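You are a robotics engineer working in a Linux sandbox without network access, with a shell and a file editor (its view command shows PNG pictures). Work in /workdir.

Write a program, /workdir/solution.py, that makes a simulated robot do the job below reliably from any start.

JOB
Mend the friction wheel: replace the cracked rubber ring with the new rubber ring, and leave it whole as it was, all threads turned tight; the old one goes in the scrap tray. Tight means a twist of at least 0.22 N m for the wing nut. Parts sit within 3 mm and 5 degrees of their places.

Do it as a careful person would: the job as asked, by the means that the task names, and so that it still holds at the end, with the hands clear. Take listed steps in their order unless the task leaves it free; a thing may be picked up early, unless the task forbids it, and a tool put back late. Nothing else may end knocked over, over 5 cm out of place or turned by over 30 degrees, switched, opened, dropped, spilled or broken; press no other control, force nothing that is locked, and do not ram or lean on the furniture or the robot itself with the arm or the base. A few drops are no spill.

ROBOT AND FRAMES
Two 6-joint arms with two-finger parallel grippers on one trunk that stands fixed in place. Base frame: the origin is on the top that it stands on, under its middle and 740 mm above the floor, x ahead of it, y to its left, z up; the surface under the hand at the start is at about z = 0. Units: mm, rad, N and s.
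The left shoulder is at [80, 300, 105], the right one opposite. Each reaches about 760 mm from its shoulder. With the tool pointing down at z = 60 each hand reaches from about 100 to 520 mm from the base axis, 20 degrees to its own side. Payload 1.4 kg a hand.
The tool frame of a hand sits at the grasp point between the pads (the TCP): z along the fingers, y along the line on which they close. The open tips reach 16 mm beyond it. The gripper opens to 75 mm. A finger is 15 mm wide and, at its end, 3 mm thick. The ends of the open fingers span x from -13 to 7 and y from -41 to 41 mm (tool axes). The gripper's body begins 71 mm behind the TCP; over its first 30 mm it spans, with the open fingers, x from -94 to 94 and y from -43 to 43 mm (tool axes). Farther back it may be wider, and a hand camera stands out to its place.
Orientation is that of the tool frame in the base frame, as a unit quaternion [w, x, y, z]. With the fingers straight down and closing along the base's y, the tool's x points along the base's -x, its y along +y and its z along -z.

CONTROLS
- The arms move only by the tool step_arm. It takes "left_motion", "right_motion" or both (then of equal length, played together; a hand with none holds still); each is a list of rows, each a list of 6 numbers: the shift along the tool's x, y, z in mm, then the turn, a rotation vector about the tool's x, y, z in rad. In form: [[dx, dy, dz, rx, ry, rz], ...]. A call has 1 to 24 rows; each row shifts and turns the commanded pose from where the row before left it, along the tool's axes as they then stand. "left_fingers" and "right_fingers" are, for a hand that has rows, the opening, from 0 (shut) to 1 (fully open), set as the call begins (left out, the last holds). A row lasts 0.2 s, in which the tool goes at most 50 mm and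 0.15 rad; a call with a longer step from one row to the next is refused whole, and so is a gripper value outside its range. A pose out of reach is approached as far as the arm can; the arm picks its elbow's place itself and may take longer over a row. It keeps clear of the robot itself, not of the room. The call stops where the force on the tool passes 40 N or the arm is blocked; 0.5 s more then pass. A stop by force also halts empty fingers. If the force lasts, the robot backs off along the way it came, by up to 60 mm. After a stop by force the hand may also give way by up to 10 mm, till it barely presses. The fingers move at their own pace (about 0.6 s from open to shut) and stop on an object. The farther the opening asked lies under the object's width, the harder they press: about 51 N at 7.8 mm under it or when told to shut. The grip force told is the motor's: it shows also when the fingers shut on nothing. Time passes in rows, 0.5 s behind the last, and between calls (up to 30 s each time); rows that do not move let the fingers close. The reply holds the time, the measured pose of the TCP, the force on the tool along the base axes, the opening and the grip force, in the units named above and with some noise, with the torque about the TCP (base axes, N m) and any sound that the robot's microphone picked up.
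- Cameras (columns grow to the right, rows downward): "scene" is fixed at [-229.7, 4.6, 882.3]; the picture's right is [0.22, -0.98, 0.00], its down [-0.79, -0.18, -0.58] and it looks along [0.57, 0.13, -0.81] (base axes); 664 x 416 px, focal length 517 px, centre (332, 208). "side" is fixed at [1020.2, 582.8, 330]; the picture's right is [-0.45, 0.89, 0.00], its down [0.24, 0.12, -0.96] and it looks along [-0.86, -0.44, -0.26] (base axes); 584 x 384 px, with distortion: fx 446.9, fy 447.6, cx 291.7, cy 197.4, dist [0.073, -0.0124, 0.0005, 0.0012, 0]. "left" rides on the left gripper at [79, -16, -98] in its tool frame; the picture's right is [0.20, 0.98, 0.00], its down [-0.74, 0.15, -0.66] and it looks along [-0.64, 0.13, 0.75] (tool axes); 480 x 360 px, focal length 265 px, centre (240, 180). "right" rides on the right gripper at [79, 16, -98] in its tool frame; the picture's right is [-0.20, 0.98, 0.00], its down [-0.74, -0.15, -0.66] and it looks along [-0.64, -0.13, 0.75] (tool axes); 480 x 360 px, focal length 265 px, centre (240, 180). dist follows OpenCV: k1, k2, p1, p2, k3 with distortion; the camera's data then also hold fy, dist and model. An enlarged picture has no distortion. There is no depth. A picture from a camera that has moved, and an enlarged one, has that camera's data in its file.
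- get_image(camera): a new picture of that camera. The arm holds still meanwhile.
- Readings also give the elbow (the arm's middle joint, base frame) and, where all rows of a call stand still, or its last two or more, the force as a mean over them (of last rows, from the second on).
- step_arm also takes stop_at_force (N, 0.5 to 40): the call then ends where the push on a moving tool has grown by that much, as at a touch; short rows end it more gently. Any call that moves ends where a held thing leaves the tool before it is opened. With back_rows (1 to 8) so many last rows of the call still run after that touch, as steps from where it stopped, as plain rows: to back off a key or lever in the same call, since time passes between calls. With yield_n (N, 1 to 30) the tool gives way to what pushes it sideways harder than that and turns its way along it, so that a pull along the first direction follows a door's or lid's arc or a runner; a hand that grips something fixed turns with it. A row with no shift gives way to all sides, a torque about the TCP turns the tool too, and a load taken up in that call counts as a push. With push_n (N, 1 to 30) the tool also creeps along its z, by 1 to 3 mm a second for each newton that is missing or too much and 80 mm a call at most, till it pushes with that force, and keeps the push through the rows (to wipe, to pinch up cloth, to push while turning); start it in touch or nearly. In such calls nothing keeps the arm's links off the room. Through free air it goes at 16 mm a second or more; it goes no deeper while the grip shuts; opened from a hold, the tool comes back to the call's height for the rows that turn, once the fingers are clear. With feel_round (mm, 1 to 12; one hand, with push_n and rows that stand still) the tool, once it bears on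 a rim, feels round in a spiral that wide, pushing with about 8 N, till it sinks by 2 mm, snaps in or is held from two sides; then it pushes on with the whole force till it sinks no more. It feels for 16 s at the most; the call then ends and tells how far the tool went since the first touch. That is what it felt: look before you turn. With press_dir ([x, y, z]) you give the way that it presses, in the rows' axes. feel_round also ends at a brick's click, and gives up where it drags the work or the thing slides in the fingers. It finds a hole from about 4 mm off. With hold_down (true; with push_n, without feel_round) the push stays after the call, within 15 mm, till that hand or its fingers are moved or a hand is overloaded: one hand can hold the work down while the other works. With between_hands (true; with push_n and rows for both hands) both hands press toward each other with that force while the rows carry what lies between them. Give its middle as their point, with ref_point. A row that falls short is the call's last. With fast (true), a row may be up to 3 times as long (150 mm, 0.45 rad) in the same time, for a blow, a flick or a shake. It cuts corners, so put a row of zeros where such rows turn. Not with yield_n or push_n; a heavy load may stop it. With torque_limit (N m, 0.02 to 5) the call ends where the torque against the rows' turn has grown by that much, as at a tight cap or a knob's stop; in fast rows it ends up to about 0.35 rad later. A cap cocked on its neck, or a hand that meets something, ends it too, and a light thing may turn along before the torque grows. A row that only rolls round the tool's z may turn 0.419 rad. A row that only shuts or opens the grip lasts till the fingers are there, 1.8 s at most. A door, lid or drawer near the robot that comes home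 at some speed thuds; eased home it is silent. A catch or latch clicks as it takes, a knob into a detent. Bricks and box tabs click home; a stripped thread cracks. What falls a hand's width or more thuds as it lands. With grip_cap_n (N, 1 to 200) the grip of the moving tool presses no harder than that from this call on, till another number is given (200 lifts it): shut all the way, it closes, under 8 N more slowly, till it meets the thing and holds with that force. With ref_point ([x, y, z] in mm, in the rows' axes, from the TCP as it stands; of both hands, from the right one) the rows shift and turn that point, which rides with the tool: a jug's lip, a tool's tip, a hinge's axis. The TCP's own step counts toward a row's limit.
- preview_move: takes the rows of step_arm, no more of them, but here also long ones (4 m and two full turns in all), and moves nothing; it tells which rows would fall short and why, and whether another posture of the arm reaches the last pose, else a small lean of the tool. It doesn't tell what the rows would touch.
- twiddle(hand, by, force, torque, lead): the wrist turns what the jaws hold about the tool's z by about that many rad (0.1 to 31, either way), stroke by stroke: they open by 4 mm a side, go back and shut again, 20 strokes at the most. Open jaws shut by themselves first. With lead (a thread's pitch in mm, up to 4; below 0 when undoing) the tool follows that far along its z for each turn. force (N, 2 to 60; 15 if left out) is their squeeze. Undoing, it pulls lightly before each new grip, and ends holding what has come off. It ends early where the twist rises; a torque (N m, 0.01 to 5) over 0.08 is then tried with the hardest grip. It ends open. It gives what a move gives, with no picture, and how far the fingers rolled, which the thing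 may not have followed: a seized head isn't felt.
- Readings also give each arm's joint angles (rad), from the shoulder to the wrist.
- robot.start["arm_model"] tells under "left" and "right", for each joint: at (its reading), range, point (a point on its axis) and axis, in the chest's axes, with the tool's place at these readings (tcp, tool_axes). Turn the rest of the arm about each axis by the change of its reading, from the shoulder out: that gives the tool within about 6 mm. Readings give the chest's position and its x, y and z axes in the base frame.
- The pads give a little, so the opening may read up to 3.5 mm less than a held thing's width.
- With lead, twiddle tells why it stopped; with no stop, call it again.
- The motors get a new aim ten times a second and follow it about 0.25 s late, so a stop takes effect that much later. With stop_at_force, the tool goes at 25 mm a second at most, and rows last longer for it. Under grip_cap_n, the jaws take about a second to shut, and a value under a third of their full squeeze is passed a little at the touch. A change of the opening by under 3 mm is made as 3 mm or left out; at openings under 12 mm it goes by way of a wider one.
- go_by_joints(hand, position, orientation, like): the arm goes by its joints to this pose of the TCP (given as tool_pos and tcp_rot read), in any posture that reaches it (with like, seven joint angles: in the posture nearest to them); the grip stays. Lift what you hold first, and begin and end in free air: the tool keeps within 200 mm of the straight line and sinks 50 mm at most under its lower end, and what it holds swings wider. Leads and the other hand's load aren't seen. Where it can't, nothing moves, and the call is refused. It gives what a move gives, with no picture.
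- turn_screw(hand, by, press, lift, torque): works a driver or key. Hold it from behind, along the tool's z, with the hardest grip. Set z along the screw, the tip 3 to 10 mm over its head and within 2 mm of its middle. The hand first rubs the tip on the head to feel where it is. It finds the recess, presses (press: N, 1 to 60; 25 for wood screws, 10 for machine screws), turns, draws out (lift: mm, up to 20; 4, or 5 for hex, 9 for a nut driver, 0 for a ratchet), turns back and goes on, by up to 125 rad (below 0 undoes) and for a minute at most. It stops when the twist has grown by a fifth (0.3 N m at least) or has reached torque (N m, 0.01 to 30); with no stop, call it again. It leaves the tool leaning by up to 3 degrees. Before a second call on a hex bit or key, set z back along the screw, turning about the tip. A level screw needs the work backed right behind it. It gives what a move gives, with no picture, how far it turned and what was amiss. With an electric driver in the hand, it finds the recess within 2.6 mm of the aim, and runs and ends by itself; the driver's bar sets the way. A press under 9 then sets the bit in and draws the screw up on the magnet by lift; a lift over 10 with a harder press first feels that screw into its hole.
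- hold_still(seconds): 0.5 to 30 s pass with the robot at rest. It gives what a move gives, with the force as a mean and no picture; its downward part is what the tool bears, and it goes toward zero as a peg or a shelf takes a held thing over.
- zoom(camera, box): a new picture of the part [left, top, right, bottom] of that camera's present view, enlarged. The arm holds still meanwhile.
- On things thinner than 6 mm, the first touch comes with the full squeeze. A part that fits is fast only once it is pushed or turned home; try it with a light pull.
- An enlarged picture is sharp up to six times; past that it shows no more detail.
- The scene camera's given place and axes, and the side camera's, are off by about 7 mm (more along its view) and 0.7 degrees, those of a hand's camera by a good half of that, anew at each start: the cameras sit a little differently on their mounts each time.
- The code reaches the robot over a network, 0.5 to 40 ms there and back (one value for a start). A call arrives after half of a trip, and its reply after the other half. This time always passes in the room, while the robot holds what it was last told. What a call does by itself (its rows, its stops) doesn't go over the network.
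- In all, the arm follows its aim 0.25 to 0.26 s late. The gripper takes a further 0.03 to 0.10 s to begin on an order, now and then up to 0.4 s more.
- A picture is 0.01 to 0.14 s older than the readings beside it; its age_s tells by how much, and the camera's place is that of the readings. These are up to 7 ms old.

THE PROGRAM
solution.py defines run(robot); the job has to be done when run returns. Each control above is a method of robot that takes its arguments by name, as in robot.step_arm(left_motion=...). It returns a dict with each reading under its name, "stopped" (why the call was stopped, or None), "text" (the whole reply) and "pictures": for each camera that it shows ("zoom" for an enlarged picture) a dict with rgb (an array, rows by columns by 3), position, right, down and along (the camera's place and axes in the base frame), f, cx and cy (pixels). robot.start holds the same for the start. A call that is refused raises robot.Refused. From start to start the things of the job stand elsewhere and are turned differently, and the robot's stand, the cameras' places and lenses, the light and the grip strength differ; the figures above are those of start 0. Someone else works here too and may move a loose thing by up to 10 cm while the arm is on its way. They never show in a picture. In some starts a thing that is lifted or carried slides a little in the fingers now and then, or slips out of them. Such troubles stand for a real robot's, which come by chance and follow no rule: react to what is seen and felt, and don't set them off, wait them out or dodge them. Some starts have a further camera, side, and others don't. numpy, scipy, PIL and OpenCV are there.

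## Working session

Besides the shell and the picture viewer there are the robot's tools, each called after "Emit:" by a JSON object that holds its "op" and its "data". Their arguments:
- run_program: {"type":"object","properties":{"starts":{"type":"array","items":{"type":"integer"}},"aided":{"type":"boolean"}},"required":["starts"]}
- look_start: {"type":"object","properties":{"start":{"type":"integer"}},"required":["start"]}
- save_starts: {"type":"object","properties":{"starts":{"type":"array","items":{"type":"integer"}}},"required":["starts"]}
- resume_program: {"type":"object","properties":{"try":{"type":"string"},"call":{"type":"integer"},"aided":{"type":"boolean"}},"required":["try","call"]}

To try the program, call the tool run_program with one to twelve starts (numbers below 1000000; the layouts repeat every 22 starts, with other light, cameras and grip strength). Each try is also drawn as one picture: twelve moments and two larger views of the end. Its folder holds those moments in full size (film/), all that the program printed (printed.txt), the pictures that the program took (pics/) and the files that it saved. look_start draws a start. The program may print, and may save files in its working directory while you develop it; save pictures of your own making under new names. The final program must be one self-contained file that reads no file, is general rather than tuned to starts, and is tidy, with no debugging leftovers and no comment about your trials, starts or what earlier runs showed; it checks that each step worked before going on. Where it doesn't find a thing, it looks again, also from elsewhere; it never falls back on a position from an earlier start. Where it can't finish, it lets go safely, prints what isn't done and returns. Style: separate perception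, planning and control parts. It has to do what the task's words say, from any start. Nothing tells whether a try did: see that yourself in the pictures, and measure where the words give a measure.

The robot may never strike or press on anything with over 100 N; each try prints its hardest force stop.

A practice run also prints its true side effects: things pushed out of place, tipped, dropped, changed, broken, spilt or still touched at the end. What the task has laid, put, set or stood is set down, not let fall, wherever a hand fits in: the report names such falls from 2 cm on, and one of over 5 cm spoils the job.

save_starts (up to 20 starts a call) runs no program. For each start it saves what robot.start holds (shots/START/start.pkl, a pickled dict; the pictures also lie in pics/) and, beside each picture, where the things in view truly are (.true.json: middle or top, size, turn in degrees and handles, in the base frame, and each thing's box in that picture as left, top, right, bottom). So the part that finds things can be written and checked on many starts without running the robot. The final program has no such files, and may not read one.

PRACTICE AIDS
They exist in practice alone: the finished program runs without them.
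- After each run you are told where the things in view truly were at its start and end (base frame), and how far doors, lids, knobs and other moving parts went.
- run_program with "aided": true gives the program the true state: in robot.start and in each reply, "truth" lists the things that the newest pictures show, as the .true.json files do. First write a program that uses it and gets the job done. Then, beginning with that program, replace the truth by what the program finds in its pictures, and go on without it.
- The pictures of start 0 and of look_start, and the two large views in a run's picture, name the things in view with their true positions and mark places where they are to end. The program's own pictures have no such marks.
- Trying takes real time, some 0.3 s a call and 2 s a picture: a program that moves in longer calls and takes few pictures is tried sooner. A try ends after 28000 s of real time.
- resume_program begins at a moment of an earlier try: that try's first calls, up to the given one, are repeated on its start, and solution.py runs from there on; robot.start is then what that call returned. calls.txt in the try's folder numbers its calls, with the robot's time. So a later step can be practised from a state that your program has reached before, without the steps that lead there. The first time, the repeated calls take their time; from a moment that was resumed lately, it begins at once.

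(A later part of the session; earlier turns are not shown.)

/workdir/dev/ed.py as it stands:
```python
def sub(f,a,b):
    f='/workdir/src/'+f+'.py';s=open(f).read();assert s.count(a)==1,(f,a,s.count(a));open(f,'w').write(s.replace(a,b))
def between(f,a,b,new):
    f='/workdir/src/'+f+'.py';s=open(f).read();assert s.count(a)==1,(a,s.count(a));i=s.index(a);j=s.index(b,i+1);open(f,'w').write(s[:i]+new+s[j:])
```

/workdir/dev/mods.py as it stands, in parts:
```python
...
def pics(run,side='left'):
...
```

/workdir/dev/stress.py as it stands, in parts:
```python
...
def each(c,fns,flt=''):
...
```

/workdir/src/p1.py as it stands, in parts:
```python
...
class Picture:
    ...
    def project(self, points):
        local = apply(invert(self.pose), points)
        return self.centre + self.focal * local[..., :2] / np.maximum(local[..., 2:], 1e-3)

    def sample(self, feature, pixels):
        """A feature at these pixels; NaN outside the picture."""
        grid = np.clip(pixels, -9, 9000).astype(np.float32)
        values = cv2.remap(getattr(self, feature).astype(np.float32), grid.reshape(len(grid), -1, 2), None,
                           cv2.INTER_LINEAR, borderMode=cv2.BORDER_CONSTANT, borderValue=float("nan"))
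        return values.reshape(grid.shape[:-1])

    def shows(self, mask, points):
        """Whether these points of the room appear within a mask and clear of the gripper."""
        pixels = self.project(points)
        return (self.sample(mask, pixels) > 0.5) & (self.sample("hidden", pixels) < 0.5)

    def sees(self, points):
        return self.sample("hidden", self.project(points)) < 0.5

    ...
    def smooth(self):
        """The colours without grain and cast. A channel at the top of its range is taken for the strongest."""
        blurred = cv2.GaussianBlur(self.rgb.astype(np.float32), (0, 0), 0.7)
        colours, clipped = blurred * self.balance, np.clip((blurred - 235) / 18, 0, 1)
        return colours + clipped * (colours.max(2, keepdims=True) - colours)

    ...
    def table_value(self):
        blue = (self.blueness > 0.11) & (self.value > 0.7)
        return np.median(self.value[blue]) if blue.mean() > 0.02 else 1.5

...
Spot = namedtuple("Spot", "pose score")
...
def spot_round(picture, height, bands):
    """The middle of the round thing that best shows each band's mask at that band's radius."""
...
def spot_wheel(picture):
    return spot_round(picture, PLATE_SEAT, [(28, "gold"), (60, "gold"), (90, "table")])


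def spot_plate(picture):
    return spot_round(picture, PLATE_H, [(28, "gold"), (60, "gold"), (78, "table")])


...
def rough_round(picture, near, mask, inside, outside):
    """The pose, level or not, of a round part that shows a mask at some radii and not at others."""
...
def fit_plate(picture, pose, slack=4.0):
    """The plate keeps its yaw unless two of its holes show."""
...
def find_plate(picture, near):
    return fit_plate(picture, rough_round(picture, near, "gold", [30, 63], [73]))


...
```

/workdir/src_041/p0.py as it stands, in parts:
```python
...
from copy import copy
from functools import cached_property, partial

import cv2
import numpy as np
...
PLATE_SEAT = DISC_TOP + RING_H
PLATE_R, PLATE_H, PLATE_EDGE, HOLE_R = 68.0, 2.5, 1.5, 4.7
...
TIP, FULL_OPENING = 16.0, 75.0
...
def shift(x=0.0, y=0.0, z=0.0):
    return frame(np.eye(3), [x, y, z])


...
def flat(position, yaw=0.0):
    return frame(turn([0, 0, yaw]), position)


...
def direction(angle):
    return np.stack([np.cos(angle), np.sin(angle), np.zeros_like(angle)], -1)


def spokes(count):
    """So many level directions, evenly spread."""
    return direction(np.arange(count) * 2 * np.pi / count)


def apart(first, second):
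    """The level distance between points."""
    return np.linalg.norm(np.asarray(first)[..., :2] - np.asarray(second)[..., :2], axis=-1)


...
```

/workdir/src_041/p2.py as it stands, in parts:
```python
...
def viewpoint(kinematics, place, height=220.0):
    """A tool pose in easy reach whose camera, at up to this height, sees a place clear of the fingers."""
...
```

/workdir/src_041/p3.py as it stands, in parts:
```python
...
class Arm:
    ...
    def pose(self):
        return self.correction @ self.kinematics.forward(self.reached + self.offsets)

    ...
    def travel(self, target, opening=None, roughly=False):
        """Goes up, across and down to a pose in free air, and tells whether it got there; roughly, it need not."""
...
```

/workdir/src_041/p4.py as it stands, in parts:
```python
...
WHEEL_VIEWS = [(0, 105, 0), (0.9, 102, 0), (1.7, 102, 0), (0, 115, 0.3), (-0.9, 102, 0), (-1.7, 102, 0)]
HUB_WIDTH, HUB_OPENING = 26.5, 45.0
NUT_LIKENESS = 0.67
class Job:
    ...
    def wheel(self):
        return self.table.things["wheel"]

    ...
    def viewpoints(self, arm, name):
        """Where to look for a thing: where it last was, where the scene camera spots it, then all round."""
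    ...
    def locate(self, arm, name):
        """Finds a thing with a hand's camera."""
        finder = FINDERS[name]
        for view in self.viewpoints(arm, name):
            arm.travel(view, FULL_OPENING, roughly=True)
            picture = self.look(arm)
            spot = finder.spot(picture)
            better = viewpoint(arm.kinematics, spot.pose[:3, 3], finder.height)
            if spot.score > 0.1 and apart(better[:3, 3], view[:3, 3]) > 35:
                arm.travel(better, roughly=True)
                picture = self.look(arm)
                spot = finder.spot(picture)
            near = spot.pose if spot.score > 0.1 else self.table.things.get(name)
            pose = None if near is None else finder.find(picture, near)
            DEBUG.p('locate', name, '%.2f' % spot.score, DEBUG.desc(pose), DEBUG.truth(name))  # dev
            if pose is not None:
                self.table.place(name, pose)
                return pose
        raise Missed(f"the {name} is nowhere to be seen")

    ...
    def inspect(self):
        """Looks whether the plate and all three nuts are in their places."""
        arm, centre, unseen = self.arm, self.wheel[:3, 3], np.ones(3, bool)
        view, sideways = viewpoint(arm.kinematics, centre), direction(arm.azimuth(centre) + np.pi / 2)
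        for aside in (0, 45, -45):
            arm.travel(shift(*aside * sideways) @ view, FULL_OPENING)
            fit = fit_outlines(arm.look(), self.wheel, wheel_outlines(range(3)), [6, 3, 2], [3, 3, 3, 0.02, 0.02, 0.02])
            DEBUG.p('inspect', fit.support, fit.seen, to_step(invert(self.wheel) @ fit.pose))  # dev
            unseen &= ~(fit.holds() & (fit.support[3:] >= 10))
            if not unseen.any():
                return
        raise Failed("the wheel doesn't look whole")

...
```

View /workdir/dev/a.png

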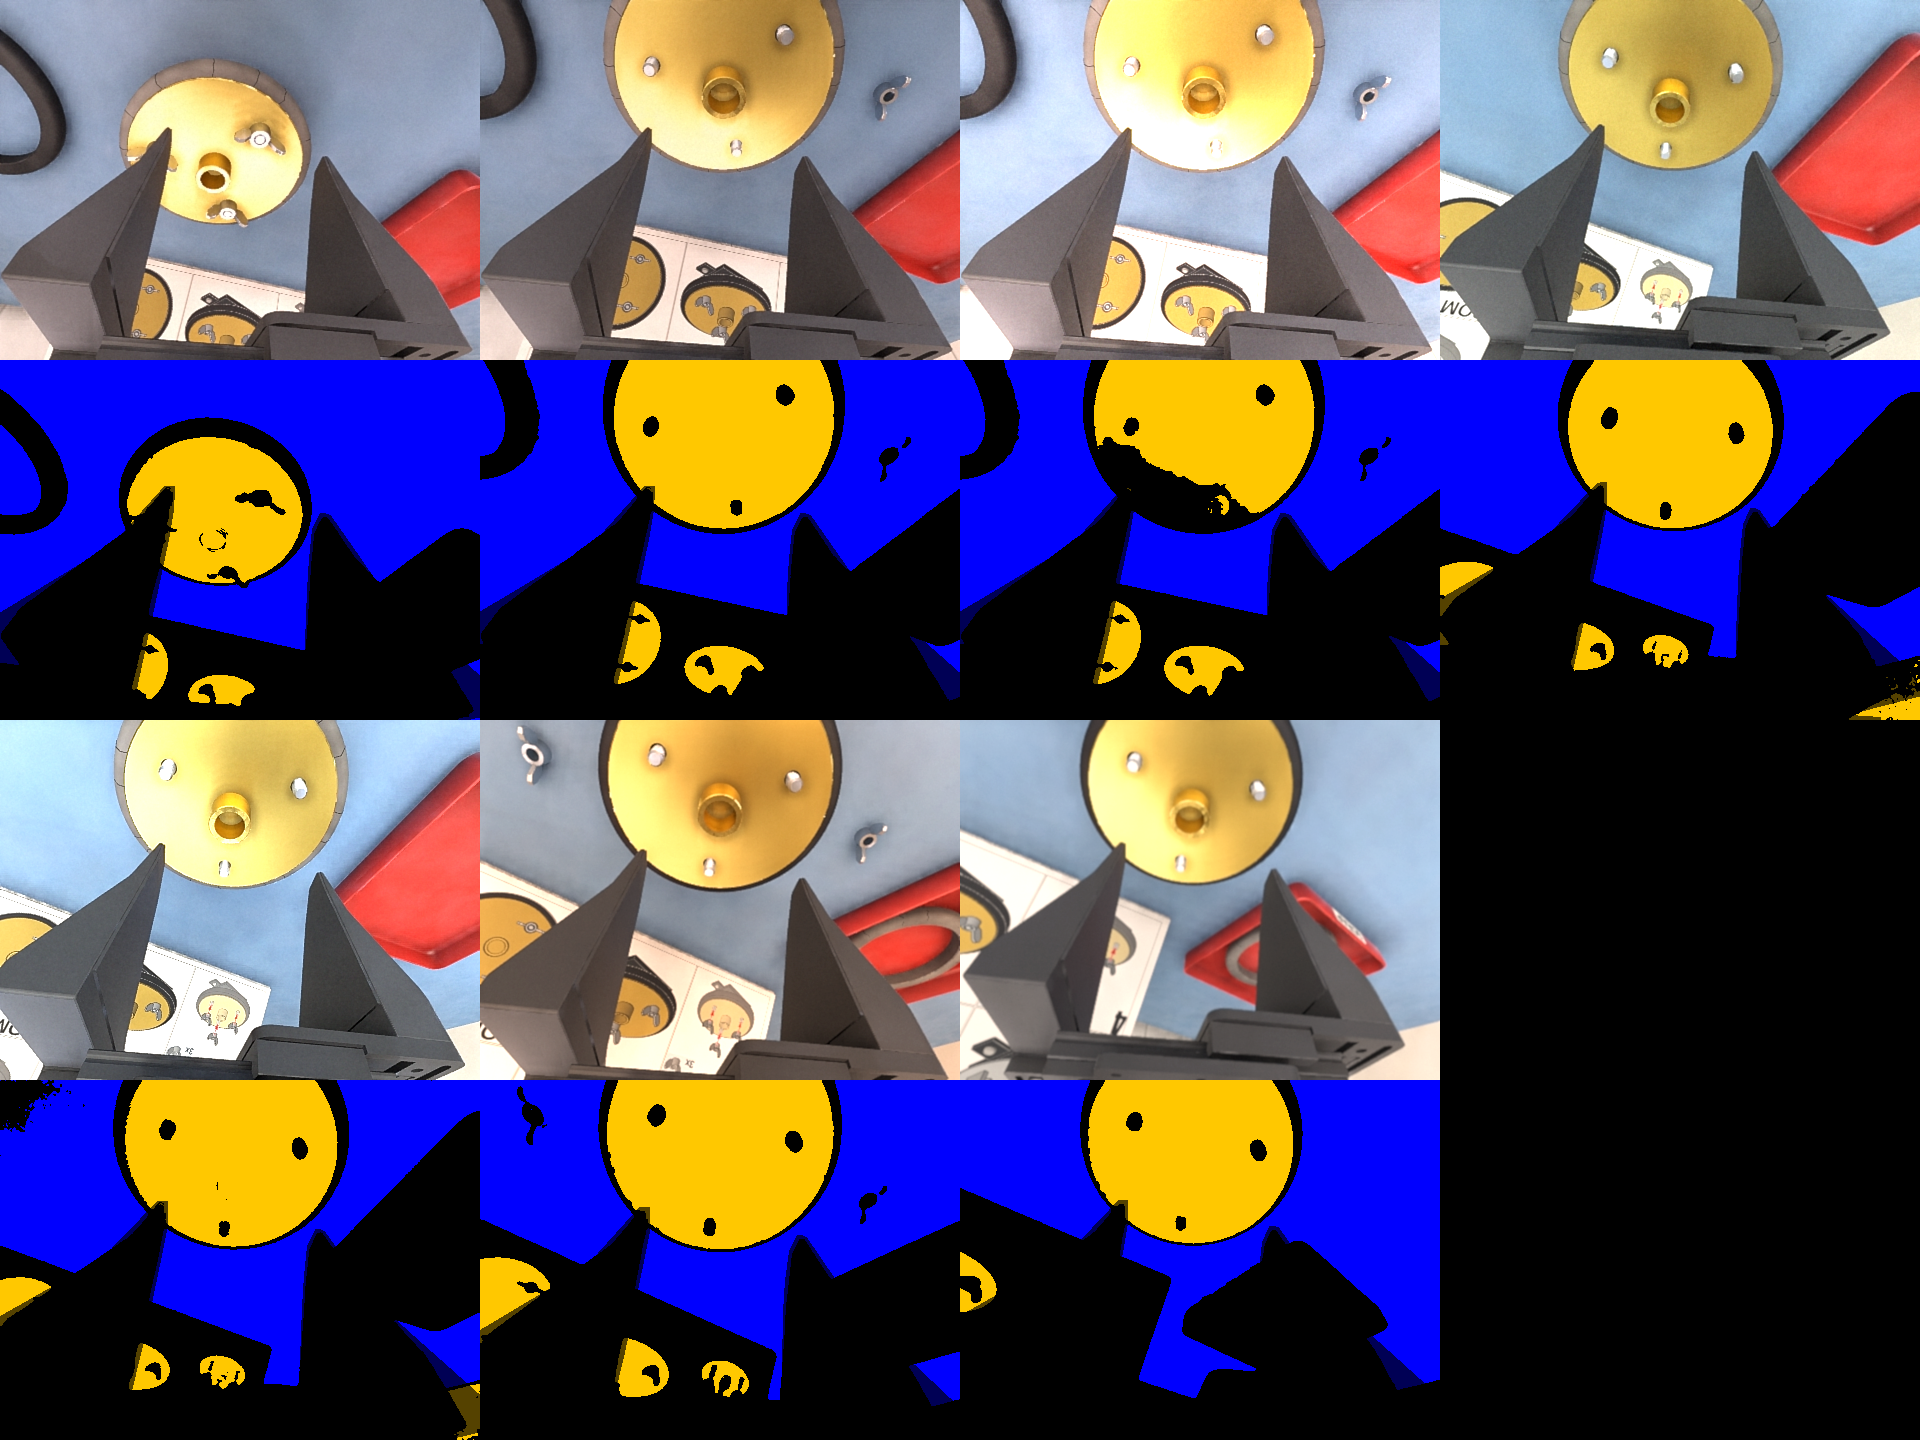

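```bash
cd /workdir && grep -n "^def viewpoint" -B2 -A32 src/p2.py; grep -n "^def tool_down" -A8 src/p*.py; grep -h " locate " runs/04[01]*/out.txt | awk '{n=$4; if ($4=="new"||$4=="old") n=$4"ring"; if (n=="nut") next; t[n]++; if ($0 ~ /None \[\]/) f[n]++} END {for (k in t) print k,t[k],f[k]}'
```

```text
98-
99-
100:def viewpoint(kinematics, place, height=220.0):
101-    """A tool pose in easy reach whose camera, at up to this height, sees a place clear of the fingers."""
102-    azimuth, distance = kinematics.azimuth(place), np.clip(apart(place, kinematics.shoulder), 180, 800)
103-    for height in np.arange(height, 190, -20):
104-        for lean in np.arange(0, 0.7, 0.05):
105-            tool = tool_down([0, 0, 0], azimuth, lean)
106-            eye = kinematics.shoulder + (distance - height * np.tan(0.5 + lean)) * direction(azimuth) + [0, 0, height]
107-            tool = shift(*(eye - apply(tool, [79, 0, -98]))) @ tool
108-            ahead = (tool[:3, 3] - kinematics.shoulder) @ direction(azimuth)
109-            angles = kinematics.inverse(tool) if ahead > 120 else None
110-            if kinematics.allows(angles, 0.05) and angles[ELBOW] > 0.8:
111-                return tool
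112-    return tool
113-
114-
115-def lookouts(kinematics):
116-    """Tool poses near the shoulder that between them look over the arm's part of the table."""
117-    views = kinematics.inwards * np.array([(-0.1, -0.8), (0.0, 0.0), (0.6, 0.0), (0.8, 0.5)])
118-    return [tool_down(kinematics.shoulder + 200 * direction(azimuth) + [0, 0, 170], azimuth + roll, 0.15)
119-            for azimuth, roll in views]
120-
121-
122-# --------------------------------------------------------------------------------------
123-# Planning: room on the table, and grasps
124-# --------------------------------------------------------------------------------------
125-
126-NUTS = ["nut 1", "nut 2", "nut 3"]
127-RADII = {"wheel": RING_R, "old ring": RING_R, "new ring": RING_R, "plate": PLATE_R, "plate's place": PLATE_R,
128-         **dict.fromkeys(NUTS, WING_R)}
129-# The upright solids of each thing: middle, inner and outer radius, and top.
130-SOLIDS = {"wheel": [((0, 0), -1, DISC_R, DISC_TOP)] + [(stud[:2], -1, 10, STUD_TOP) for stud in STUDS],
131-          "tray": [((0, 0), 92, TRAY_HALF, TRAY_RIM)],
132-          "plate": [((0, 0), -1, PLATE_R, PLATE_H), ((0, 0), -1, HUB_R, HUB_TOP)],
src/p0.py:96:def tool_down(position, heading, lean=0.0):
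src/p0.py-97-    """A tool that points down, its camera facing the heading and its fingers leaning that way."""
src/p0.py-98-    return frame(turn([0, 0, heading]) @ turn([0, -lean, 0]) @ np.diag([-1.0, 1.0, -1.0]), position)
src/p0.py-99-
src/p0.py-100-
src/p0.py-101-def yaw_of(pose):
src/p0.py-102-    return np.arctan2(pose[1, 0], pose[0, 0])
src/p0.py-103-
src/p0.py-104-
wheel 24 
plate 129 36
oldring 46 
newring 85 
tray 93 
```

```bash
cd /workdir && cat > /tmp/v.py <<'EOF'
import sys;sys.argv=['x','src']
__name__='lib'
exec(open('/workdir/dev/stress.py').read())
known=flat([332,86,PLATE_SEAT],np.radians(-13.7))
D=lambda r:'-' if r is None else str((r[:3,3]-known[:3,3]).round().astype(int))
for c in ('base','bright','vbright'):
    k=0
    for run,n,key,name,p,a,kw,res in each(c,['spot_plate'],'146'):
        if key[1]=='scene' or key[0]>208: continue
        s1,s2=spot_plate(p),spot_wheel(p)
        print(c,key[0],'%.2f %s %.2f %s'%(s1.score,D(s1.pose),s2.score,D(s2.pose)),'|',D(find_plate(p,s1.pose)),D(find_plate(p,s2.pose)),'| direct',D(fit_plate(p,known)),D(fit_plate(p,s2.pose@shift(z=PLATE_SEAT),6)))
EOF
python /tmp/v.py
```

```text
base 187 0.26 [ 43 -26 -46] 0.64 [ -2  -1 -46] | [ 0  0 -1] [ 0  0 -1] | direct [ 0  0 -1] [ 0  0 -1]
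base 189 0.26 [ 38   4 -46] 0.56 [ -2  -1 -46] | [1 0 1] [1 0 1] | direct [1 0 1] [1 0 1]
base 192 0.24 [ 28  -1 -46] 0.44 [ -2   4 -46] | [ 0  0 -1] [ 0  0 -1] | direct [ 0  0 -1] [ 0  0 -1]
base 194 0.25 [ 48 -16 -46] 0.64 [  3  -1 -46] | [ 0 -1  0] [ 0 -1  0] | direct [ 0 -1  0] [ 0 -1  0]
base 196 0.00 [-332 -836  -46] 0.00 [-332 -836  -46] | - - | direct - -
base 198 0.21 [ 38 -26 -46] 0.22 [ -7   4 -46] | - - | direct - -
base 200 0.26 [ 38   4 -46] 0.55 [ -2  -1 -46] | [ 0 -1  1] [ 0 -1  1] | direct [ 0 -1  1] [ 0 -1  1]
base 202 0.28 [ 58 -26 -46] 0.51 [ -2   4 -46] | [ 2  1 -4] [ 2  1 -4] | direct [ 0  1 -2] [ 0  1 -2]
base 204 0.25 [ 33   4 -46] 0.52 [ -2  -1 -46] | [-1 -1  1] [-1 -1  1] | direct [-1 -1  1] [-1 -1  1]
base 206 0.22 [ 53 -21 -46] 0.55 [ -2  -1 -46] | [ 2 -1 -1] [ 1 -1 -1] | direct [ 2 -1 -1] [ 1 -1 -1]
base 208 0.25 [ 38   4 -46] 0.54 [ -2  -1 -46] | [1 0 0] [1 0 0] | direct [1 0 0] [1 0 0]
bright 187 0.26 [ 43 -26 -46] 0.58 [  3   4 -46] | [0 0 0] [0 0 0] | direct [0 0 0] [0 0 0]
bright 189 0.25 [ 33   9 -46] 0.41 [ -2  -1 -46] | - - | direct [1 0 2] [1 0 2]
bright 192 0.23 [  8 -41 -46] 0.36 [ -2  -1 -46] | [0 0 0] [0 0 0] | direct [0 0 0] [0 0 0]
bright 194 0.21 [ 43 -21 -46] 0.52 [  3  -6 -46] | [ 0 -1  1] [ 0 -1  1] | direct [ 0 -1  1] [ 0 -1  1]
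bright 196 0.00 [-332 -836  -46] 0.00 [-332 -836  -46] | - - | direct - -
bright 198 0.21 [ 38 -26 -46] 0.22 [ -7   4 -46] | - - | direct - -
bright 200 0.24 [ 38   4 -46] 0.38 [ -2  -1 -46] | - - | direct [ 0 -1  1] [ 0 -1  1]
bright 202 0.30 [ 58 -26 -46] 0.41 [ -2   4 -46] | - [ 0  2 -2] | direct [-1  3 -1] [-1  3 -1]
bright 204 0.25 [ 33   4 -46] 0.45 [ -7   4 -46] | - - | direct [ 0 -2  1] [ 0 -2  1]
bright 206 0.22 [ 53 -21 -46] 0.48 [  3  -1 -46] | - - | direct [-1  1  1] [-1  1  2]
bright 208 0.25 [ 33   9 -46] 0.39 [ -2  -1 -46] | - - | direct [1 0 1] [1 0 1]
vbright 187 0.18 [ 43 -26 -46] 0.29 [  3   4 -46] | - - | direct - [-1  0  1]
vbright 189 0.23 [ 28  14 -46] 0.29 [ -2  -1 -46] | - - | direct [1 0 2] [1 0 2]
vbright 192 0.14 [ 18   4 -46] 0.19 [-22   4 -46] | - - | direct [0 0 0] [0 0 0]
vbright 194 0.18 [ 18   9 -46] 0.27 [  3  -1 -46] | - - | direct [ 0 -1  1] [ 0 -1  1]
vbright 196 0.00 [-332 -836  -46] 0.00 [-332 -836  -46] | - - | direct - -
vbright 198 0.21 [ 38 -26 -46] 0.21 [-12   9 -46] | - - | direct - -
vbright 200 0.21 [ 33   9 -46] 0.30 [ -7  -1 -46] | - - | direct [ 0 -1  1] [ 0 -1  1]
vbright 202 0.29 [ 58 -26 -46] 0.35 [ -2  -1 -46] | - - | direct [-2  4  0] [-2  4  0]
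vbright 204 0.24 [ 28   9 -46] 0.32 [ -7   4 -46] | - - | direct [ 0 -1  1] [ 0 -1  1]
vbright 206 0.19 [ 53 -21 -46] 0.25 [ -2   4 -46] | - [-2  2  3] | direct [-2  2  3] [-2  2  3]
vbright 208 0.22 [ 28   9 -46] 0.31 [ -7  -1 -46] | - - | direct [1 0 1] [1 0 1]
```

```bash
cd /workdir && cat > /tmp/v.py <<'EOF'
import sys;sys.argv=['x','src']
__name__='lib'
exec(open('/workdir/dev/stress.py').read())
ims=[]
for flt in ('149','127'):
  for run,n,key,name,p,a,kw,res in each('base',['spot_plate'],flt):
    s1,s2=spot_plate(p),spot_wheel(p)
    print(run,key,'%.2f %s %.2f %s'%(s1.score,s1.pose[:2,3],s2.score,s2.pose[:2,3]))
    ims.append(p.rgb[...,::-1].copy())
ims=ims[:8]
cv2.imwrite('/workdir/dev/a.png',np.vstack([np.hstack(ims[:4]),np.hstack(ims[4:8])]))
EOF
python /tmp/v.py
```

```text
041_start149 (187, 'left') 0.27 [455. 160.] 0.71 [405. 170.]
041_start149 (189, 'left') 0.27 [450. 170.] 0.57 [405. 170.]
041_start149 (215, 'left') 0.80 [260. 285.] 0.32 [220. 260.]
041_start149 (293, 'left') 0.79 [260. 285.] 0.32 [265. 275.]
041_start149 (316, 'left') 0.27 [455. 160.] 0.69 [405. 170.]
041_start149 (318, 'left') 0.29 [450. 170.] 0.57 [405. 170.]
039_start127 (188, 'left') 0.26 [455. 160.] 0.68 [405. 170.]
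039_start127 (190, 'left') 0.28 [445. 180.] 0.56 [405. 170.]
039_start127 (216, 'left') 0.80 [260. 285.] 0.31 [220. 260.]
039_start127 (297, 'left') 0.80 [260. 285.] 0.32 [265. 295.]
039_start127 (323, 'left') 0.29 [455. 155.] 0.68 [405. 165.]
039_start127 (325, 'left') 0.30 [450. 170.] 0.58 [405. 170.]
```

View /workdir/dev/a.png

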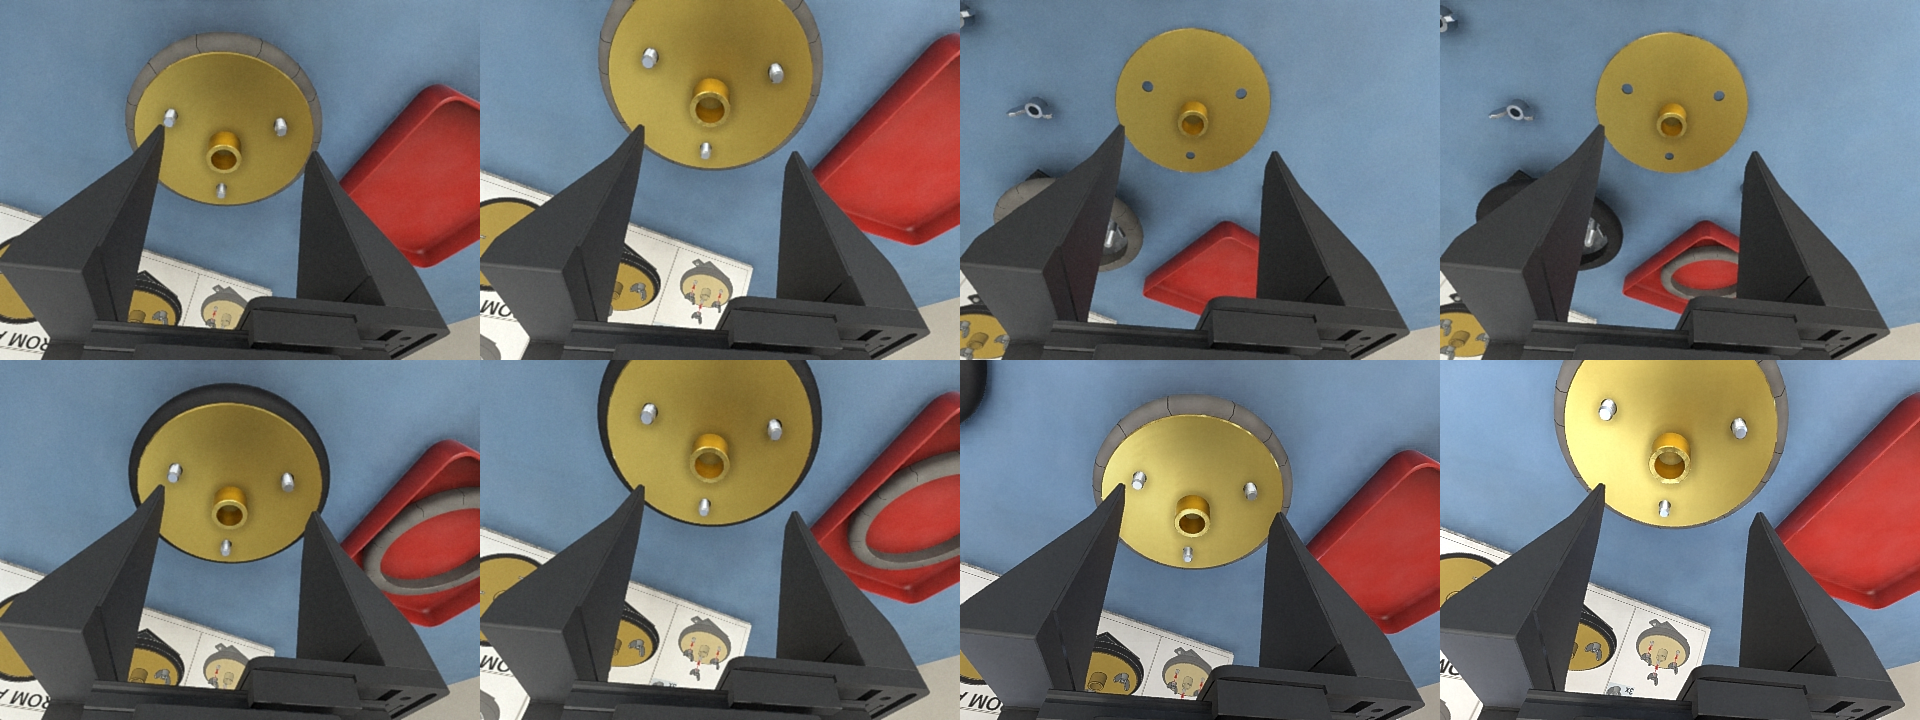

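```bash
cd /workdir && cat > /tmp/e.py <<'EOF'
exec(open('/workdir/dev/ed.py').read())
sub('p1','''    return spot_round(picture, PLATE_H, [(28, "gold"), (60, "gold"), (78, "table")])
''','''    """The plate as it lies on the table or sits on the wheel."""
    lying, seated = spot_round(picture, PLATE_H, [(28, "gold"), (60, "gold"), (78, "table")]), spot_wheel(picture)
    return lying if lying.score > seated.score else Spot(seated.pose @ shift(z=PLATE_SEAT), seated.score)
''')
sub('p1','''    return fit_plate(picture, rough_round(picture, near, "gold", [30, 63], [73]))
''','''    """Glare may mislead the rough guess; then the fit starts from the spot itself."""
    pose = fit_plate(picture, rough_round(picture, near, "gold", [30, 63], [73]))
    return fit_plate(picture, near, slack=6.0) if pose is None else pose
''')
EOF
python /tmp/e.py; (python dev/stress.py src base > /tmp/s1.txt 2>&1 &  python dev/stress.py src vbright > /tmp/s2.txt 2>&1; wait); cut -c1-420 /tmp/s1.txt /tmp/s2.txt
```

```text
== base
spot_wheel 0/207 
fit_outlines 0/97 
find_wheel 1/161 146:6 yaw 58
spot_tray 0/117 
find_tray 0/89 
spot_ring 0/151 
find_ring 0/124 
nut_height 0/270 
spot_nut 0/270 
wing_yaw 0/270 
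fit_held_nut 0/136 
find_nut 0/202 
spot_plate 120/200 117:184 moved 51 | 117:186 moved 45 | 117:318 moved 51 | 117:320 moved 43 | 127:188 moved 51 | 127:190 moved 41 | 127:323 moved 51 | 127:325 moved 45 | 130:226 moved 52
find_plate 30/125 146:189 gained | 146:194 gained | 146:200 gained | 146:204 gained | 146:208 gained | 146:212 gained | 146:217 gained | 146:223 gained | 146:227 gained
fit_plate 0/89 
fit_ring 0/104 
fit_stud 0/134 
fit_fingers 0/28 
spot_stray_nut 0/1 
match_nut 0/1 
== vbright
spot_wheel 0/207 
fit_outlines 2/97 138:70 support [137  48  35  27  12  17] [137  48  35  27   9  17] | 132:170 support [83 45 21  0 10 24] [84 45 22  0  9 27]
find_wheel 1/161 146:6 lost
spot_tray 0/117 
find_tray 0/89 
spot_ring 1/151 136:217 score 0.11>0.04
find_ring 0/124 
nut_height 0/270 
spot_nut 0/270 
wing_yaw 0/270 
fit_held_nut 0/136 
find_nut 0/202 
spot_plate 129/200 117:184 moved 51 | 117:186 moved 45 | 117:318 moved 51 | 117:320 moved 41 | 127:188 moved 51 | 127:190 moved 41 | 127:323 moved 52 | 127:325 moved 45 | 130:226 moved 52
find_plate 1/125 146:229 gained
fit_plate 0/89 
fit_ring 0/104 
fit_stud 0/134 
fit_fingers 0/28 
spot_stray_nut 0/1 
match_nut 0/1 
```

```bash
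cd /workdir && head -30 src/p0.py && cat > /tmp/e.py <<'EOF'
exec(open('/workdir/dev/ed.py').read())
sub('p2','''def viewpoint(kinematics, place, height=220.0):
    """A tool pose in easy reach whose camera, at up to this height, sees a place clear of the fingers."""
    azimuth, distance = kinematics.azimuth(place), np.clip(apart(place, kinematics.shoulder), 180, 800)
''','''def viewpoint(kinematics, place, height=220.0, aside=0.0):
    """A tool pose in easy reach whose camera, at up to this height, sees a place clear of the fingers."""
    azimuth, distance = kinematics.azimuth(place), np.clip(apart(place, kinematics.shoulder), 180, 800)
    origin = kinematics.shoulder + aside * direction(azimuth + np.pi / 2)
''')
sub('p2','''            eye = kinematics.shoulder + (distance - height''','''            eye = origin + (distance - height''')
sub('p4','''HUB_WIDTH, HUB_OPENING =''','''# How far to the side one look after another is taken, to get past a finger or out of a glare.
SIDESTEPS = (0, 45, -45)
HUB_WIDTH, HUB_OPENING =''')
sub('p4','''        for view in self.viewpoints(arm, name):
''','''        for view, aside in zip(self.viewpoints(arm, name), cycle(SIDESTEPS)):
''')
sub('p4','''            better = viewpoint(arm.kinematics, spot.pose[:3, 3], finder.height)
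''','''            better = viewpoint(arm.kinematics, spot.pose[:3, 3], finder.height, aside)
''')
sub('p4','''        view, sideways = viewpoint(arm.kinematics, centre), direction(arm.azimuth(centre) + np.pi / 2)
        for aside in (0, 45, -45):
            arm.travel(shift(*aside * sideways) @ view, FULL_OPENING)
''','''        for aside in SIDESTEPS:
            arm.travel(viewpoint(arm.kinematics, centre, aside=aside), FULL_OPENING)
''')
sub('p0','''from functools import cached_property, partial
''','''from functools import cached_property, partial
from itertools import cycle
''')
EOF
python /tmp/e.py; python dev/b.py; F=spot_wheel,fit_outlines,find_wheel,spot_tray,find_tray,spot_ring,find_ring,nut_height,spot_nut,wing_yaw,fit_held_nut,find_nut,find_plate,fit_plate,fit_ring,fit_stud,fit_fingers; (python dev/stress.py src warm,dark,noise $F > /tmp/s1.txt 2>&1 &  python dev/stress.py src cool,blur,pale $F > /tmp/s2.txt 2>&1; wait); grep -v " 0/" /tmp/s1.txt /tmp/s2.txt -h | cut -c1-420
```

```text
"""Replaces the rubber ring of the friction wheel.

One arm undoes the three wing nuts, parks them and the clamp plate on the table, lays the
cracked ring in the scrap tray, seats the new ring, and puts the plate and the nuts back.
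The other arm only helps to search, and fetches the new ring if that lies out of reach.

Units are mm, rad, N and N m. A pose is a 4 x 4 matrix. The origin of a part lies in the
middle of its underside; that of the wheel lies on the table, with x towards a stud.
"""
import itertools
from collections import namedtuple
from contextlib import suppress
from copy import copy
from functools import cached_property, partial

import cv2
import numpy as np
from scipy.optimize import least_squares
from scipy.spatial.transform import Rotation

# --------------------------------------------------------------------------------------
# Dimensions
# --------------------------------------------------------------------------------------

DISC_R, DISC_TOP = 68.0, 30.0
STUD_ANGLES = np.arange(3) * 2 * np.pi / 3
STUDS = 45.0 * np.stack([np.cos(STUD_ANGLES), np.sin(STUD_ANGLES), np.zeros(3)], 1)
STUD_R, STUD_TOP, STUD_TOP_R, PITCH = 4.0, 58.5, 3.1, 1.25
STUD_HEAD = np.array([(STUD_R, 57.4), (STUD_TOP_R, STUD_TOP)])
RING_R, RING_WALL_R, RING_H = 76.0, 68.0, 16.0
Still running in the background as job /tmp/bash_jobs.1000/747364ced538 (pid 16141).
```

```bash
cd /workdir && grep -n "itertools" src/*.py && sed -i '/^from itertools import cycle$/d' src/p0.py && sed -i 's/ cycle(SIDESTEPS)/ itertools.cycle(SIDESTEPS)/' src/p4.py && python dev/b.py && grep -n "itertools" src/*.py
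```

```text
src/p0.py:10:import itertools
src/p0.py:15:from itertools import cycle
src/p2.py:93:    for count in itertools.count(max(1, int(np.ceil(np.abs(target - start)[:-1].max() / 0.13)))):
src/p2.py:359:    for angle, lean, ahead in itertools.product(np.arange(24) * np.pi / 12, (-0.3, 0.0, 0.3, 0.55, 0.75), (-4, 0, 4)):
src/p0.py:10:import itertools
src/p2.py:93:    for count in itertools.count(max(1, int(np.ceil(np.abs(target - start)[:-1].max() / 0.13)))):
src/p2.py:359:    for angle, lean, ahead in itertools.product(np.arange(24) * np.pi / 12, (-0.3, 0.0, 0.3, 0.55, 0.75), (-4, 0, 4)):
src/p4.py:84:        for view, aside in zip(self.viewpoints(arm, name), itertools.cycle(SIDESTEPS)):
```

```bash
cd /workdir && grep -v " 0/" /tmp/s1.txt /tmp/s2.txt -h | cut -c1-420
```

```text
== warm
fit_outlines 1/97 132:118 support [123  48  32  11  27  21] [123  48  31   9  28  21]
find_wheel 1/161 146:6 yaw 58
find_plate 14/125 146:194 gained | 146:223 gained | 146:229 gained | 146:236 gained | 146:246 gained | 146:250 gained | 146:254 gained | 146:259 gained | 146:282 gained
== dark
fit_outlines 7/97 135:599 support [132  39  39  12  16  32] [130  43  39   8  15  30] | 139:33 support [131  48  30  28  20  10] [131  48  30  21  21   6] | 145:558 support [133  48  27  26  12  18] [132  48  27  21   8  15] | 149:558 support [129  48  35  10  13  26] [129  48  35   8  11  25] | 150:85 support [132  48  32   4  26  15] [131  48  32   7  24   7] | 150:544 support [135  45  29  21   9  17] [134  48  37
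find_wheel 1/161 146:6 lost
spot_ring 1/151 136:217 score 0.11>0.07
nut_height 28/270 127:546 lost | 135:126 lost | 135:576 lost | 138:128 lost | 138:585 lost | 138:587 lost | 139:88 lost | 139:511 lost | 139:524 lost
spot_nut 10/270 138:128 score 0.83>0.19 | 138:587 score 0.79>0.21 | 139:511 score 0.85>0.15 | 139:524 score 0.90>0.17 | 139:526 score 0.86>0.18 | 142:523 score 0.59>0.20 | 132:71 score 0.88>0.19 | 132:73 score 0.79>0.19 | 137:88 score 0.86>0.17
find_plate 3/125 146:194 gained | 146:229 gained | 146:282 gained
== noise
fit_outlines 4/97 139:33 support [131  48  30  28  20  10] [129  48  31  26  24   9] | 141:32 support [124  27  42  23   9  13] [121  27  42  21   9   8] | 132:170 support [83 45 21  0 10 24] [84 45 22  0  9 22] | 132:584 support [139  48  35  23  11  18] [140  48  34  22   9  22]
find_wheel 1/161 146:6 yaw 58
spot_ring 1/151 136:217 score 0.11>0.08
nut_height 1/270 150:90 gained
find_plate 30/125 146:189 gained | 146:194 gained | 146:200 gained | 146:204 gained | 146:208 gained | 146:212 gained | 146:217 gained | 146:223 gained | 146:227 gained
== cool
fit_outlines 2/97 132:118 support [123  48  32  11  27  21] [123  48  32   9  28  22] | 132:170 support [83 45 21  0 10 24] [84 45 21  0  9 26]
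find_wheel 1/161 146:6 yaw 58
spot_ring 1/151 136:217 score 0.11>0.04
find_plate 10/125 146:194 gained | 146:223 gained | 146:229 gained | 146:246 gained | 146:250 gained | 146:282 gained | 146:292 gained | 146:296 gained | 146:313 gained
== blur
fit_outlines 9/97 130:122 support [132  48  32  13  27  17] [132  48  32   7  26  17] | 133:81 support [129  28  12  10  28   0] [129  28   8   8  27   0] | 135:599 support [132  39  39  12  16  32] [131  31  39   9  15  31] | 139:33 support [131  48  30  28  20  10] [131  48  28  26  22   9] | 132:118 support [123  48  32  11  27  21] [123  48  31   7  26  26] | 143:543 support [139  23  16  20  13  13] [139  23  15
find_wheel 1/161 146:6 yaw 58
spot_ring 1/151 136:217 score 0.11>0.10
find_plate 30/125 146:189 gained | 146:194 gained | 146:200 gained | 146:204 gained | 146:208 gained | 146:212 gained | 146:217 gained | 146:223 gained | 146:227 gained
== pale
fit_outlines 5/97 130:122 support [132  48  32  13  27  17] [132  48  32   8  28  17] | 134:86 support [134  48  28  11  26  30] [134  48  28   8  26  27] | 138:612 support [129  48  30  27  17  11] [129  47  30  28  15   9] | 132:170 support [83 45 21  0 10 24] [83 45 21  0  9 23] | 145:87 support [135  48  28  11  28  25] [135  48  28   9  28  25]
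find_wheel 1/161 146:6 yaw 58
spot_ring 1/151 136:217 score 0.11>0.05
find_ring 4/124 117:214 lost | 133:209 lost | 141:209 lost | 136:217 lost
nut_height 2/270 127:544 lost | 134:91 lost
find_plate 25/125 146:189 gained | 146:194 gained | 146:200 gained | 146:204 gained | 146:208 gained | 146:212 gained | 146:217 gained | 146:227 gained | 146:229 gained
```

```bash
cd /workdir && cat > dev/thin.py <<'EOF'
exec(open('/workdir/dev/mods.py').read())
import re
R=[];Nn=[]
for d in sorted(glob.glob('runs/0[34]*_start*')):
    run=d[5:]
    try:
        T=open(d+'/out.txt').read().splitlines()
        P={p.index:p for p in pics(run)}
    except Exception as e: continue
    ls=[x for x in T if 'locate old ring' in x and 'None [' not in x]
    tv=np.median([p.table_value for p in P.values() if p.focal<300][:12])
    for j,l in enumerate(ls[:2]):
        i=int(l.split()[0][1:]);w=np.array([float(v) for v in re.findall(r'\[([^\]]*)\]',l)[1].split()])
        p=P.get(i)
        if p is None: continue
        pts=np.concatenate([r*spokes(48)+[0,0,z] for r,z in ((64,15),(68,16),(72,15))])+w
        vis=p.sees(pts);b=p.sample('blueness',p.project(pts))[vis];v=p.sample('value',p.project(pts))[vis]/p.table_value
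        R.append((p.shows('brown',pts).sum()/max(vis.sum(),1),np.median(b),np.median(v),w[2],tv,run,i))
    for l in [x for x in T if '] wings' in x]:
        i=int(l.split()[0][1:]);p=P.get(i)
        if p is None: continue
        c=p.smooth[60:300,120:360];g=(~p.gold&(p.hidden==0))[60:300,120:360]
        Nn.append((np.percentile(c.max(2)[g],60)/100,p.table_value,tv,run,i,l.split()[4][:5]))
R.sort()
for r in R[:10]: print('cover %.2f blue %.3f val %.2f z %.0f tv %.2f'%r[:5],*r[5:])
A=np.array([r[:5] for r in R]);print(len(R));np.set_printoptions(precision=3)
print(np.percentile(A[A[:,3]>20],[0,5,25,50,75,95,100],axis=0));print(np.percentile(A[A[:,3]<20],[0,5,50,95,100],axis=0))
Nn.sort()
for r in Nn[:10]: print('top %.2f used %.2f tv %.2f'%r[:3],*r[3:])
print(np.percentile(np.array([r[:3] for r in Nn]),[0,1,5,25,50,75,95,100],axis=0)); print(sum(r[5].startswith('None') for r in Nn),len(Nn))
EOF
python dev/thin.py
```

```text
cover 0.64 blue -0.062 val 0.70 z 25 tv 1.48 032_start82 225
cover 0.77 blue -0.044 val 0.71 z 31 tv 1.77 031_start66 252
cover 0.82 blue -0.041 val 0.69 z 31 tv 1.80 035_start86 278
cover 0.83 blue -0.038 val 0.69 z 31 tv 1.94 038_start117 214
cover 0.83 blue -0.060 val 0.70 z 32 tv 1.58 030_start61 259
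cover 0.83 blue -0.057 val 0.69 z 31 tv 1.77 031_start70 213
cover 0.84 blue -0.048 val 0.72 z 32 tv 2.00 041_start136 217
cover 0.84 blue -0.057 val 0.71 z 31 tv 1.76 040_start135 253
cover 0.85 blue -0.050 val 0.69 z 32 tv 1.62 039_start127 220
cover 0.85 blue -0.046 val 0.68 z 31 tv 2.10 032_start80 211
212
[[ 0.638 -0.077  0.654 24.6    1.166]
 [ 0.838 -0.071  0.66  30.245  1.365]
 [ 0.864 -0.064  0.679 30.725  1.591]
 [ 0.872 -0.058  0.69  31.1    1.698]
 [ 0.877 -0.054  0.701 31.4    1.822]
 [ 0.888 -0.045  0.714 31.9    2.047]
 [ 0.911 -0.035  0.739 32.2    2.131]]
[[ 0.896 -0.085  0.621  3.3    1.166]
 [ 0.913 -0.082  0.637  5.205  1.362]
 [ 0.947 -0.068  0.663  7.65   1.717]
 [ 0.985 -0.055  0.701 10.395  2.049]
 [ 1.    -0.046  0.792 12.     2.131]]
top 0.74 used 0.73 tv 1.23 035_start89 564 52.31
top 0.78 used 0.99 tv 1.36 030_start55 138 51.22
top 0.81 used 0.95 tv 1.23 035_start89 136 51.16
top 0.83 used 0.93 tv 1.41 035_start94 181 48.52
top 0.85 used 1.17 tv 1.37 037_start99 87 49.16
top 0.85 used 1.01 tv 1.35 035_start90 538 50.25
top 0.85 used 0.93 tv 1.22 037_start89 548 49.52
top 0.85 used 1.08 tv 1.17 040_start142 136 50.38
top 0.86 used 1.02 tv 1.22 037_start89 133 51.91
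top 0.86 used 1.10 tv 1.17 040_start142 86 50.14
[[0.743 0.725 1.166]
 [0.873 0.978 1.225]
 [0.97  1.131 1.361]
 [1.121 1.357 1.591]
 [1.233 1.5   1.702]
 [1.355 1.587 1.841]
 [1.533 1.902 2.049]
 [1.857 2.302 2.131]]
6 1296
numpy/_core/fromnumeric.py:3860: RuntimeWarning: Mean of empty slice.
  return _methods._mean(a, axis=axis, dtype=dtype,
numpy/_core/_methods.py:144: RuntimeWarning: invalid value encountered in scalar divide
  ret = ret.dtype.type(ret / rcount)
```

```bash
cd /workdir && grep -E "\] wings [0-9.]+ None" runs/0[34]*/out.txt | cut -c1-120; sed -i 's/if blue.mean() > 0.02 else 1.5/if blue.mean() > 0.02 else 1.1/' src/p1.py; F=nut_height,spot_nut,wing_yaw,match_nut,spot_stray_nut,find_nut; (python dev/stress.py src dark,base $F > /tmp/s1.txt 2>&1 &  python dev/stress.py src vbright,pale $F > /tmp/s2.txt 2>&1; wait); grep -v " 0/" /tmp/s1.txt /tmp/s2.txt -h | cut -c1-420
```

```text
runs/032_start79/out.txt:[93 183s] wings 45.0 None None
runs/035_start94/out.txt:[131 234s] wings 45.0 None None
runs/035_start94/out.txt:[588 1097s] wings 39.0 None None
runs/039_start129/out.txt:[471 878s] wings 168.0 None None
runs/039_start129/out.txt:[473 880s] wings 12.000000000000002 None None
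runs/041_start150/out.txt:[90 180s] wings 42.0 None None
== dark
== base
== vbright
== pale
nut_height 2/270 127:544 lost | 134:91 lost
```

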